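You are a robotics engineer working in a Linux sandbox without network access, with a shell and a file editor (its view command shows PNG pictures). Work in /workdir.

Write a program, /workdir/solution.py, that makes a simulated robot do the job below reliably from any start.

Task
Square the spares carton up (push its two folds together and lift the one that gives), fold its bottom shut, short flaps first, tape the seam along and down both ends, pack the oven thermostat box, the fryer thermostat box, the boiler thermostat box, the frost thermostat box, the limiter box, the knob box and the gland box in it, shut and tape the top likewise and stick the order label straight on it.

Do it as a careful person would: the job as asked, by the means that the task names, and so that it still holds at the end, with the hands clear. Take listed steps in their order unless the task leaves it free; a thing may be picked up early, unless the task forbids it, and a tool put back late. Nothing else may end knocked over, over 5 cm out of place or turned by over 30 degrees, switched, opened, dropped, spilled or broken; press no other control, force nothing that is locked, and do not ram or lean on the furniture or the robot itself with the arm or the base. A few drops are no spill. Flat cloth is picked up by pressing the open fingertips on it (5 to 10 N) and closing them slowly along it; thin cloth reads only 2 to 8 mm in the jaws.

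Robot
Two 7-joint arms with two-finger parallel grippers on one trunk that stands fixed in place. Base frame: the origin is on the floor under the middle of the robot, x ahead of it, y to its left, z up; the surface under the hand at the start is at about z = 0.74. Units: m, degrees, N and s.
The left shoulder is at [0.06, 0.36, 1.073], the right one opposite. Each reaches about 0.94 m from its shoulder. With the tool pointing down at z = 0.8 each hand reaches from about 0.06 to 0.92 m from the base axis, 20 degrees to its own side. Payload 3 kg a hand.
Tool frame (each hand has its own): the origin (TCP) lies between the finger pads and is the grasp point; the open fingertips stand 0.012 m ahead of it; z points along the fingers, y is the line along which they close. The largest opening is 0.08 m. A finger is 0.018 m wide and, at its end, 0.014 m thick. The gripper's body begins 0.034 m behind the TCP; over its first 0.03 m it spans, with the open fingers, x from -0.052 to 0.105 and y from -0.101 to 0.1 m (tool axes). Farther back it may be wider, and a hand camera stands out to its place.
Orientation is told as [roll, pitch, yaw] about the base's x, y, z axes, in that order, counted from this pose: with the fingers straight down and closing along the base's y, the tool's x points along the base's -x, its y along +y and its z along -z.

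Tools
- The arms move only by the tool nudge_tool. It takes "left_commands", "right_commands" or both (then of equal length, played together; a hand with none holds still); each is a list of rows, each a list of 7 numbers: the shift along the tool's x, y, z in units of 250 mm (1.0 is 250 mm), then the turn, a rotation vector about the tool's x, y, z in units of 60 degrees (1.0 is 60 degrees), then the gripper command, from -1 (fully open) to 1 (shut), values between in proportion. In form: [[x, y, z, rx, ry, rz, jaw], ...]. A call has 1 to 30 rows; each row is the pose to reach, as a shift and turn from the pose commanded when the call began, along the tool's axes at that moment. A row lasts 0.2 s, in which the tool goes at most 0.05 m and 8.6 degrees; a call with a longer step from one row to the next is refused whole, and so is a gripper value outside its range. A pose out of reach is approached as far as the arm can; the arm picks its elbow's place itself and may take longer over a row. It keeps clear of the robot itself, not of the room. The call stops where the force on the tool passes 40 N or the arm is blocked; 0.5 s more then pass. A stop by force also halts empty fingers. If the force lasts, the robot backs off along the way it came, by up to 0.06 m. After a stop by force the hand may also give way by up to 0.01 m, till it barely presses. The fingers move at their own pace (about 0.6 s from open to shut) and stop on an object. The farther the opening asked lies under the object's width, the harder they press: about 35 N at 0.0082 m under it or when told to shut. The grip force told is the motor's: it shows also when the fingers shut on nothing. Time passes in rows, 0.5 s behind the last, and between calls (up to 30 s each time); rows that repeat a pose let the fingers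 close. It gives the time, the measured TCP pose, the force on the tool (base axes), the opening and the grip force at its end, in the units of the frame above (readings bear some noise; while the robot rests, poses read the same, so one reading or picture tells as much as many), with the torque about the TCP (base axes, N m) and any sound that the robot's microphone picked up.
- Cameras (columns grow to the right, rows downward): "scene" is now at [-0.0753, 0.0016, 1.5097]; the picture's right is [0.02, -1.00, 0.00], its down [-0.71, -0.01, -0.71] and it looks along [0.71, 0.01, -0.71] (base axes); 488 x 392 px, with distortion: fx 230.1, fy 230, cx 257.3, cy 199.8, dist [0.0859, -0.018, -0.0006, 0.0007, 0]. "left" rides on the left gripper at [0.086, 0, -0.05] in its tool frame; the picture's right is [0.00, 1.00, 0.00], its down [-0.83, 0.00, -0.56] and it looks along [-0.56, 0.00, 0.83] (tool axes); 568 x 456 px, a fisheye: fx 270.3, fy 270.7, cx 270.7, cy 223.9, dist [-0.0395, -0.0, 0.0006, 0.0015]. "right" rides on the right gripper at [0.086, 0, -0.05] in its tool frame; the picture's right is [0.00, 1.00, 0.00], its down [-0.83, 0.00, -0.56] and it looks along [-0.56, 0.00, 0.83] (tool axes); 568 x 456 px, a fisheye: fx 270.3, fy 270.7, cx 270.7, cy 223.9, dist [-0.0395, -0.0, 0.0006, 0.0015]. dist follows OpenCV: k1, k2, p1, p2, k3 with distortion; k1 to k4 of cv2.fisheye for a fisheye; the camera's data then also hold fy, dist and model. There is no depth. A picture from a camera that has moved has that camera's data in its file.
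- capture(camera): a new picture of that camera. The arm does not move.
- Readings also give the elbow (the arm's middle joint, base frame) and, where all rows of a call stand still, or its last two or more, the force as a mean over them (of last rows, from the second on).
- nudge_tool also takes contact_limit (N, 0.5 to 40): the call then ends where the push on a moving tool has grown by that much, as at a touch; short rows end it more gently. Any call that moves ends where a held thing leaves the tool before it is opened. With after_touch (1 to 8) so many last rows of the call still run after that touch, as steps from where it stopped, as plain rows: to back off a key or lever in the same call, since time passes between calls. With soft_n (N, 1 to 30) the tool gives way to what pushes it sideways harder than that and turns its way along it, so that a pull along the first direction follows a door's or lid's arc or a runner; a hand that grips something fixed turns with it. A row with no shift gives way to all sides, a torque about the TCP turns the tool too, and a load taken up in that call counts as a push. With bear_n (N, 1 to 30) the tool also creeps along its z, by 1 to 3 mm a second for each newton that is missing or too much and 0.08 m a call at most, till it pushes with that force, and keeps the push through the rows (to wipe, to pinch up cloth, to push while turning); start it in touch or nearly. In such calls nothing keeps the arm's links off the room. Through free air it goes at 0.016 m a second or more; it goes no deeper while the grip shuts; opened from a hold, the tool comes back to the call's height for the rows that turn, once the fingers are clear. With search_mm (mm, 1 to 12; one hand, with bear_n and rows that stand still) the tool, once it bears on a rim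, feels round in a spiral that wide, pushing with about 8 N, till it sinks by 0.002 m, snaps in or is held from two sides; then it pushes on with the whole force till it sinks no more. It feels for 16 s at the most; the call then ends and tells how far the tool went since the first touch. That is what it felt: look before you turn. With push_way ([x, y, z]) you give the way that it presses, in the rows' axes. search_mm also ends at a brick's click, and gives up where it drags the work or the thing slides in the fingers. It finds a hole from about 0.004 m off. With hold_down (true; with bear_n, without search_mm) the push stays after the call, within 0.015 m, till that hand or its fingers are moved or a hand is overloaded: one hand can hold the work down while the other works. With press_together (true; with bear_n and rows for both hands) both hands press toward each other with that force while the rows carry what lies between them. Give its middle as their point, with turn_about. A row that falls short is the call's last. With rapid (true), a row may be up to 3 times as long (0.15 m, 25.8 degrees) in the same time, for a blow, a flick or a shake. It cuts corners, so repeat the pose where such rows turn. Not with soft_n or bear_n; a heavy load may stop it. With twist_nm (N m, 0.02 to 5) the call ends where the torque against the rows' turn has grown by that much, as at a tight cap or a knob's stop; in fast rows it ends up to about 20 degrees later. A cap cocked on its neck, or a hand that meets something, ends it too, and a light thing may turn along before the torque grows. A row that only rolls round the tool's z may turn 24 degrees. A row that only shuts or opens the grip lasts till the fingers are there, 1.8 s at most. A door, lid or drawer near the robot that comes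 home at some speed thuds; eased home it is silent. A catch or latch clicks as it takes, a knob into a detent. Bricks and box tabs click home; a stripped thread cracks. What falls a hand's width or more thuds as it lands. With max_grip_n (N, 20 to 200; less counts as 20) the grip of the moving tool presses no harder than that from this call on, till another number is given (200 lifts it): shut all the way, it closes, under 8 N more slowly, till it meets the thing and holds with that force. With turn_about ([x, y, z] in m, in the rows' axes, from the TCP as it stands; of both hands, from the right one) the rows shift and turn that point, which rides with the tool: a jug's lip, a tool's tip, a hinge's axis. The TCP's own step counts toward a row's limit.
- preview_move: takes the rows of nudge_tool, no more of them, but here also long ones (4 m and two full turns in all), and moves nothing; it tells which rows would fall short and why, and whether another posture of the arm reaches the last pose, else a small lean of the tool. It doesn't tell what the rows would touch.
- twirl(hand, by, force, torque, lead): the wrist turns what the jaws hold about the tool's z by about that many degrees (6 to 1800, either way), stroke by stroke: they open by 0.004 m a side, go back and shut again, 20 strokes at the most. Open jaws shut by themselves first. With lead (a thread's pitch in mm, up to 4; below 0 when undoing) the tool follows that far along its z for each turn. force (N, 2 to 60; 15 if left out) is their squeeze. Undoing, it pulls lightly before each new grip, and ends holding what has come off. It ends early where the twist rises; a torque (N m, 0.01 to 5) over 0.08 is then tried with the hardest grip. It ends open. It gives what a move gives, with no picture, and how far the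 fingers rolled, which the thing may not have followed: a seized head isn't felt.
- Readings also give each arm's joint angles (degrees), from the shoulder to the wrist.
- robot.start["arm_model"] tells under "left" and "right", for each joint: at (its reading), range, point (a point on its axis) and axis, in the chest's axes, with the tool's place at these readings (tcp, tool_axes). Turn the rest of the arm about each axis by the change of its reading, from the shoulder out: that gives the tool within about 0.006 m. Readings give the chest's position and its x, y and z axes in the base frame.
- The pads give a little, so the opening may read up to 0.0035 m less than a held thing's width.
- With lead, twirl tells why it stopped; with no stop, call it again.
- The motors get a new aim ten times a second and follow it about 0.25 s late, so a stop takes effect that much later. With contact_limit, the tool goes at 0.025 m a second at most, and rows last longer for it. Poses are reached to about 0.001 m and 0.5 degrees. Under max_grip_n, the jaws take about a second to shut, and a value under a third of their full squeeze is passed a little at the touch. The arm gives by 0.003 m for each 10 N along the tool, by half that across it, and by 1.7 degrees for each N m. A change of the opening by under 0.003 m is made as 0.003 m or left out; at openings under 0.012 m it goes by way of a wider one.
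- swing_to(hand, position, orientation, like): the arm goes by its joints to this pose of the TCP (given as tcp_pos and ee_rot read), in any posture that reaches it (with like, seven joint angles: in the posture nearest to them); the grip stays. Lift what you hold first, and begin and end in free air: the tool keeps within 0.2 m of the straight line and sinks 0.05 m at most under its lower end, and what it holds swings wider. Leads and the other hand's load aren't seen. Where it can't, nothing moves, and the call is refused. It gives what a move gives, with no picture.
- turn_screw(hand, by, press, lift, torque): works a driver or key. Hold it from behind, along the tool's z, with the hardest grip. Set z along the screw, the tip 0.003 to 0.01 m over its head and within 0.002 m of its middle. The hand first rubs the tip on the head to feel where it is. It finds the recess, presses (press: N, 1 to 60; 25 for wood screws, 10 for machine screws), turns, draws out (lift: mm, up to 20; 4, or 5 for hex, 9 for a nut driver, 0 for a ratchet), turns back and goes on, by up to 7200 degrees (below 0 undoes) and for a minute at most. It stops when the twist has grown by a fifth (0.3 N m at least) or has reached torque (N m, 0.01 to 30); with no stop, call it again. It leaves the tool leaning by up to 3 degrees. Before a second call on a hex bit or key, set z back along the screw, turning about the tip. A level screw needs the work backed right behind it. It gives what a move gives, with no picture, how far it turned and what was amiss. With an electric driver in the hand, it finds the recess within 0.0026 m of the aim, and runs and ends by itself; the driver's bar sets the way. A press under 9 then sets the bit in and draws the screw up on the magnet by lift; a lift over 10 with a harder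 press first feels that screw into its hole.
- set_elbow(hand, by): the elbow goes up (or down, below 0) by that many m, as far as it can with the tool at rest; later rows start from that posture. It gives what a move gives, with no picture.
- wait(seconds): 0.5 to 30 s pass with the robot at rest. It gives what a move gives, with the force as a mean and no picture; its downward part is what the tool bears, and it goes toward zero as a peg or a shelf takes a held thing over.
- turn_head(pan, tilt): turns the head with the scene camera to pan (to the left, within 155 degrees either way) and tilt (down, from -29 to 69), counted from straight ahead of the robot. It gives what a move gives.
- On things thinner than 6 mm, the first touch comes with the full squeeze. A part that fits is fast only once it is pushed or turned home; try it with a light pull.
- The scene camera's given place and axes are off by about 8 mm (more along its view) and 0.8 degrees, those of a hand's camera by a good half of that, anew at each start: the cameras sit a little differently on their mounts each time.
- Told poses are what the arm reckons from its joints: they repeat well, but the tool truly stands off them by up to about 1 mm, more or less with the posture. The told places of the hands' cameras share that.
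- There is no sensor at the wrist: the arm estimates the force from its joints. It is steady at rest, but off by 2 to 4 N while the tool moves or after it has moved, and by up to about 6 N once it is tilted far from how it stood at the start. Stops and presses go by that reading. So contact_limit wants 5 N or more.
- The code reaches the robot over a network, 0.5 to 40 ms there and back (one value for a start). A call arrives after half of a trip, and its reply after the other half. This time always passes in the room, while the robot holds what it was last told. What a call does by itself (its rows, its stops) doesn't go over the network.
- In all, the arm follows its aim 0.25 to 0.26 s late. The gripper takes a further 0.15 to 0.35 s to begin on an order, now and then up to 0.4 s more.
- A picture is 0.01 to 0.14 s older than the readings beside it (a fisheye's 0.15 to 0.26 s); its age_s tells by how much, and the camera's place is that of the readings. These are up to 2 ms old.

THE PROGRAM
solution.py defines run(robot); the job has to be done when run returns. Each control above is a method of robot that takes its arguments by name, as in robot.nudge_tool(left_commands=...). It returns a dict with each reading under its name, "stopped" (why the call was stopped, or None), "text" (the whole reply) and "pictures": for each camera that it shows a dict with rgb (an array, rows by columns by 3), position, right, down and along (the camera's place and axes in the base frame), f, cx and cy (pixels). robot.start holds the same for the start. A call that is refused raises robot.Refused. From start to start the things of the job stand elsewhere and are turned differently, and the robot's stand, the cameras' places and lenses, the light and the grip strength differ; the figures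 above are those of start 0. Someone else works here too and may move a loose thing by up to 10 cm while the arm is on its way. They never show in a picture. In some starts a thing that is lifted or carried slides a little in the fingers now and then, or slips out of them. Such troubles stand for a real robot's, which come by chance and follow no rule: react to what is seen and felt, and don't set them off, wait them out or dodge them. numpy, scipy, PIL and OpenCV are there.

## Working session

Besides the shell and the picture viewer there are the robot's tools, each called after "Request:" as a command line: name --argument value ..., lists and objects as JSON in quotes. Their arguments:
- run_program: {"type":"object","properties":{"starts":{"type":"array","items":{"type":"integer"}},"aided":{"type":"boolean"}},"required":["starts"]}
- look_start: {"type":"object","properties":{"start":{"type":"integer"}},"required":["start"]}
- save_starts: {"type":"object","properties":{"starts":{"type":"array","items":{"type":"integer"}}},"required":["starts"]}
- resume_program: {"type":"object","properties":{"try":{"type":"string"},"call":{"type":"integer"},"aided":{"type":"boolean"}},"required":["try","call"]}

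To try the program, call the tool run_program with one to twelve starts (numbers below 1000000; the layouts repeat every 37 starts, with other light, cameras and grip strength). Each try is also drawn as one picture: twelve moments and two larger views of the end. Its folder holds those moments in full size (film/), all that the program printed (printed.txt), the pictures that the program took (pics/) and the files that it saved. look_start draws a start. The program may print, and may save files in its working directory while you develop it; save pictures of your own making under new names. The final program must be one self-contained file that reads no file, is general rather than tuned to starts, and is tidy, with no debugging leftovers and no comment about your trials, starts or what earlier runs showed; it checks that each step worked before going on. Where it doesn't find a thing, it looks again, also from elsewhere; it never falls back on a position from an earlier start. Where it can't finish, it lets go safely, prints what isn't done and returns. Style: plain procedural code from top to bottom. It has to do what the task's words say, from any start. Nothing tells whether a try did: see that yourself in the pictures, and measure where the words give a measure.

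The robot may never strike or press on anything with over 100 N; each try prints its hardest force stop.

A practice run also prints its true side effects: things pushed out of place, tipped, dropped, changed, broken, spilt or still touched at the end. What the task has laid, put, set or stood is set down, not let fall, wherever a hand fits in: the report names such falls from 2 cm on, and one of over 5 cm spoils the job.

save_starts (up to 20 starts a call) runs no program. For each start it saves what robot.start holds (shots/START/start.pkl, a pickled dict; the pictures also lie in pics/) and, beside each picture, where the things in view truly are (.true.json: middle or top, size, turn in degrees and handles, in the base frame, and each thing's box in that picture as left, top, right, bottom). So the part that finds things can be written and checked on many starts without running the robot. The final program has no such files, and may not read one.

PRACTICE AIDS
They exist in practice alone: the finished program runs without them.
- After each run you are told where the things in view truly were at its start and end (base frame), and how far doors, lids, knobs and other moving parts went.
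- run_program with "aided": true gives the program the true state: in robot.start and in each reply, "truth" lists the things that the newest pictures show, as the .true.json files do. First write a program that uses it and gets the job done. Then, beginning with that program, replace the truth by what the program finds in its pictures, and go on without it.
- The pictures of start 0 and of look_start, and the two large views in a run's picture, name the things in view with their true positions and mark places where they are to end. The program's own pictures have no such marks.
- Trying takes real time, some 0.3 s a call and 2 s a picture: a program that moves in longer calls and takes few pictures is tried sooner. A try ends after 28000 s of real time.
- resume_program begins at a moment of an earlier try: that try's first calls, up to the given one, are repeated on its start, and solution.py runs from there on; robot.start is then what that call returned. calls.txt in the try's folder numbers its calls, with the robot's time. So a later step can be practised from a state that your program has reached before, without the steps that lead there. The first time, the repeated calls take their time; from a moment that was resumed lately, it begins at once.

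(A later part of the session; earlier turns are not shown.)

View /workdir/view/tails152.png

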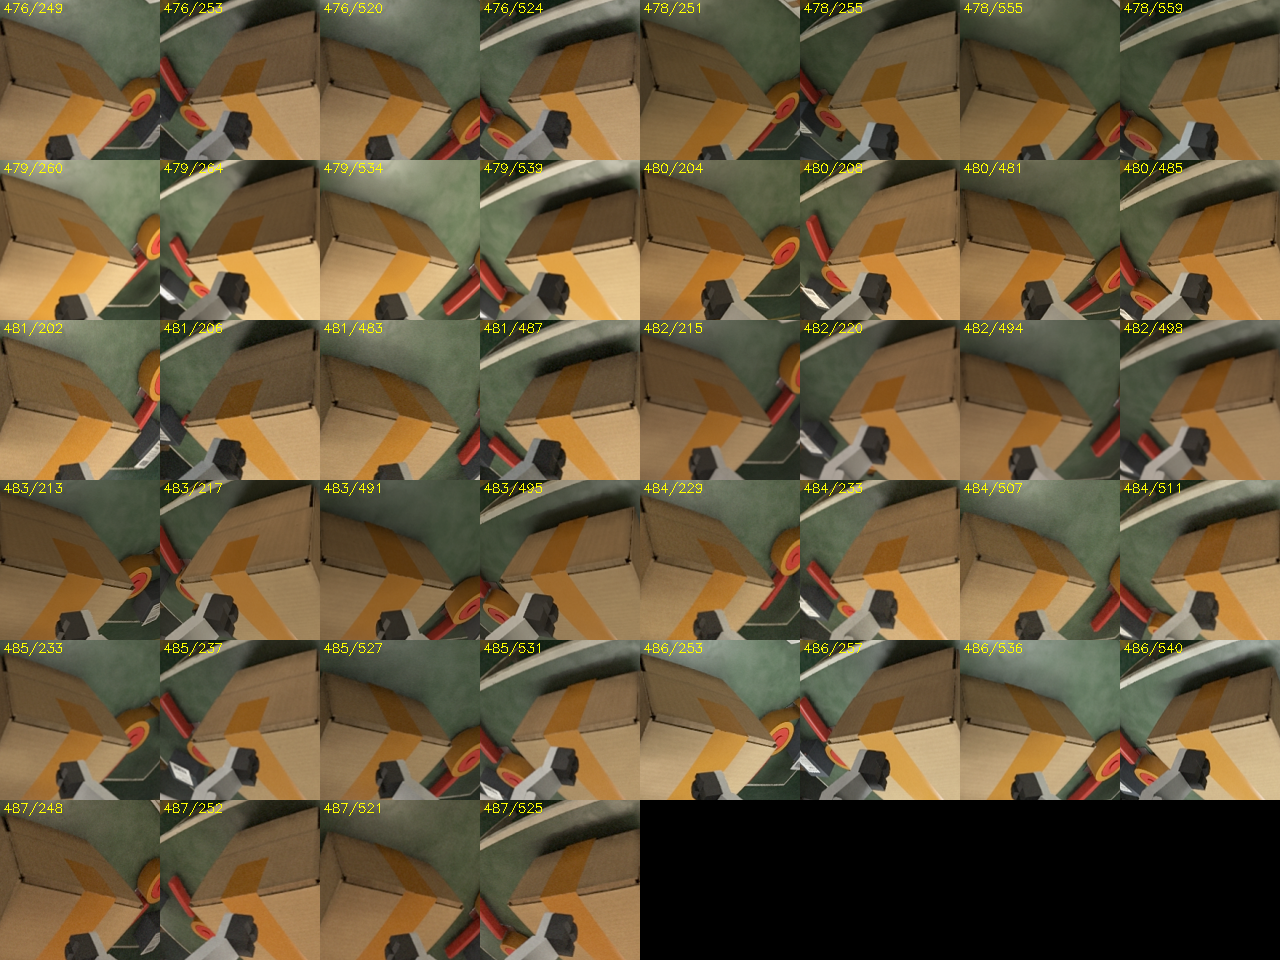

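View /workdir/view/top152.png

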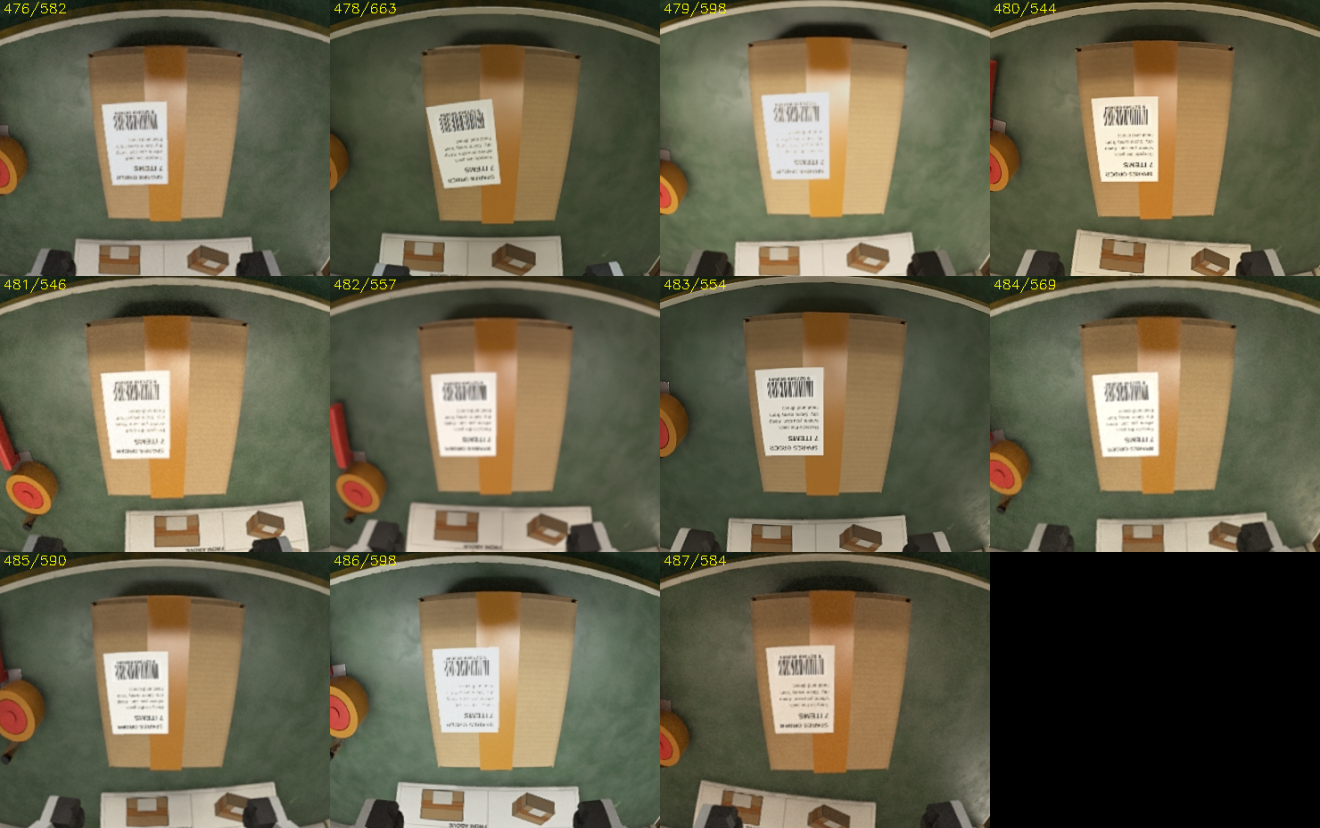

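View /workdir/runs/152_start477/film.png

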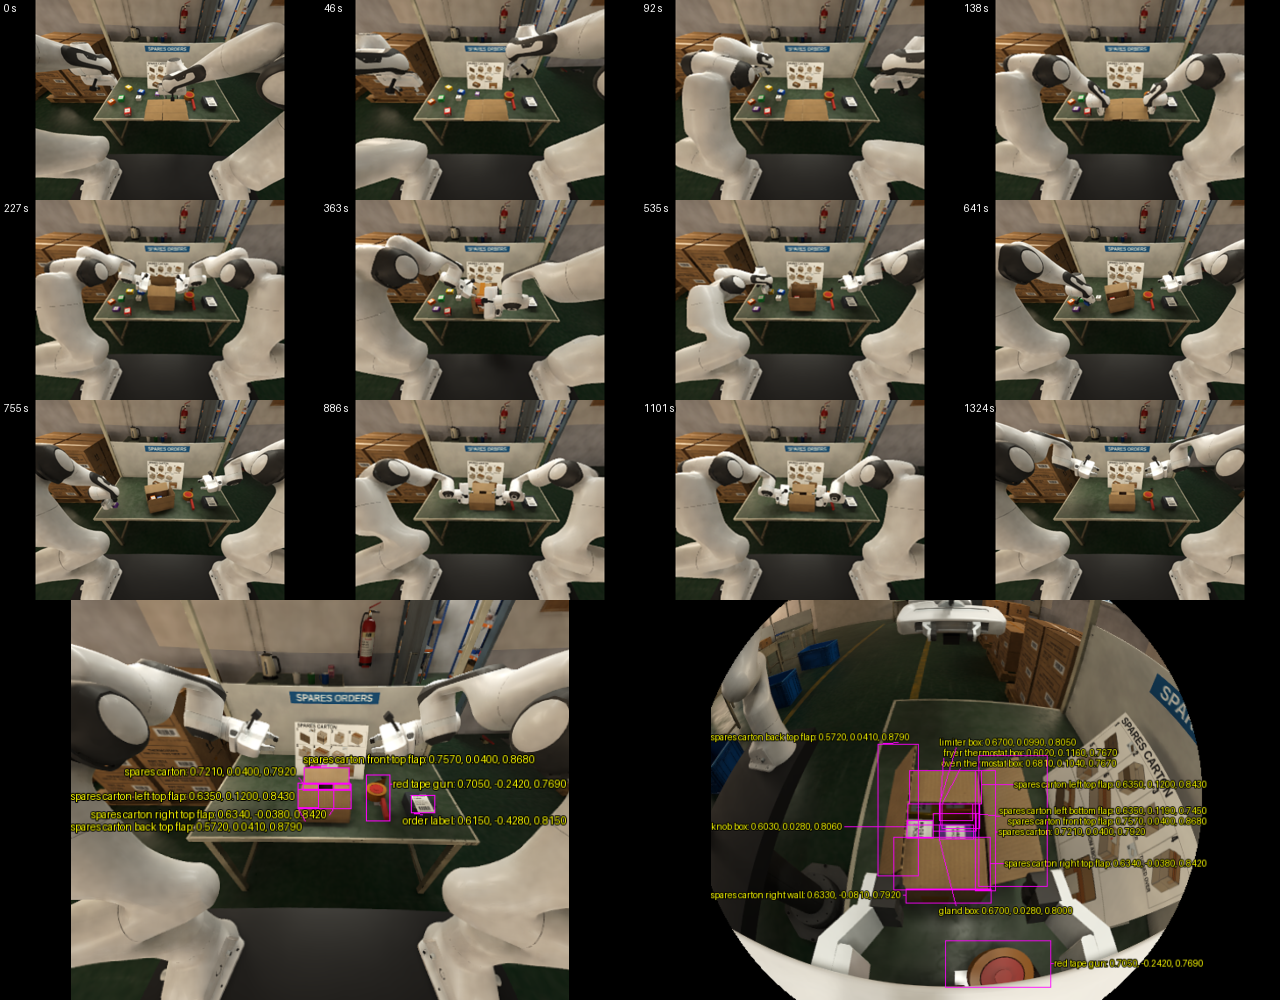

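View /workdir/view/inside152.png

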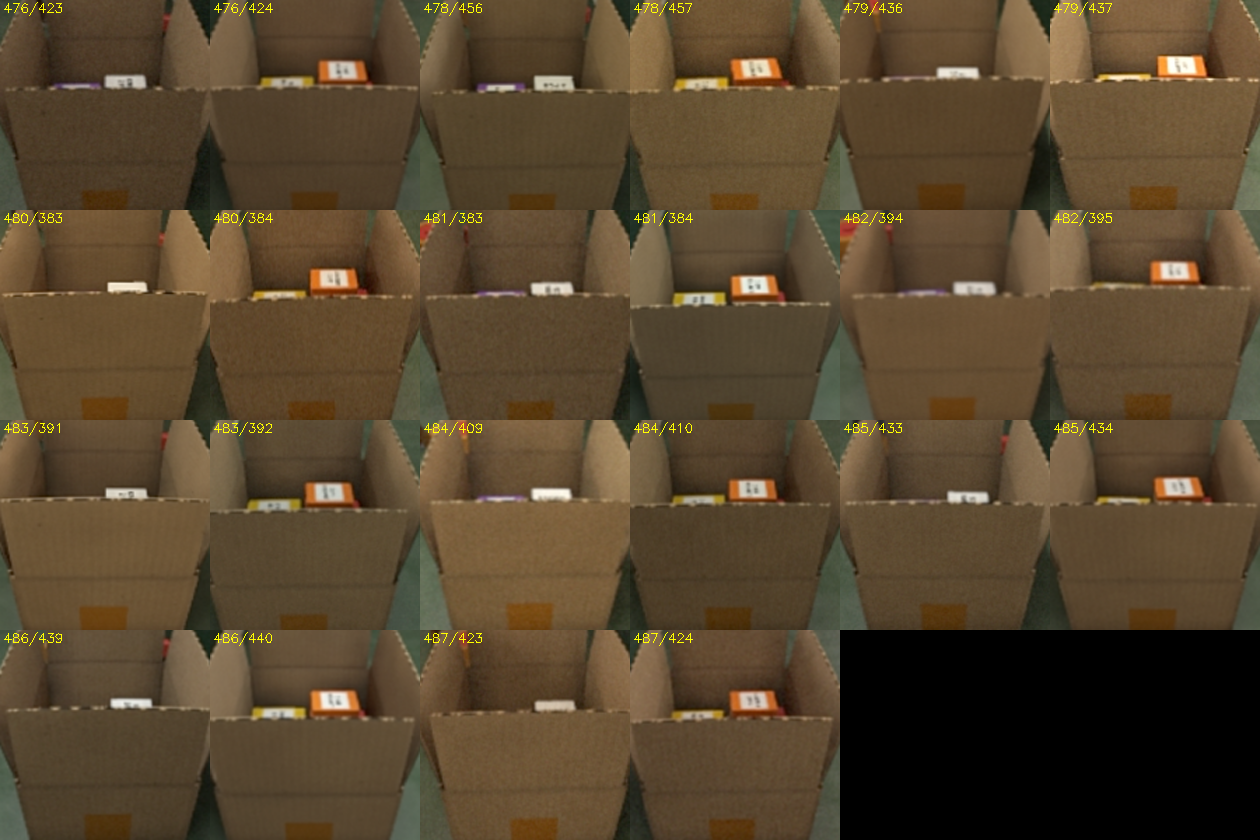

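```bash
cd /workdir/dev; cmp /workdir/solution.py sol_152.py && echo "solution.py is the tested file"
```

```text
solution.py is the tested file
```

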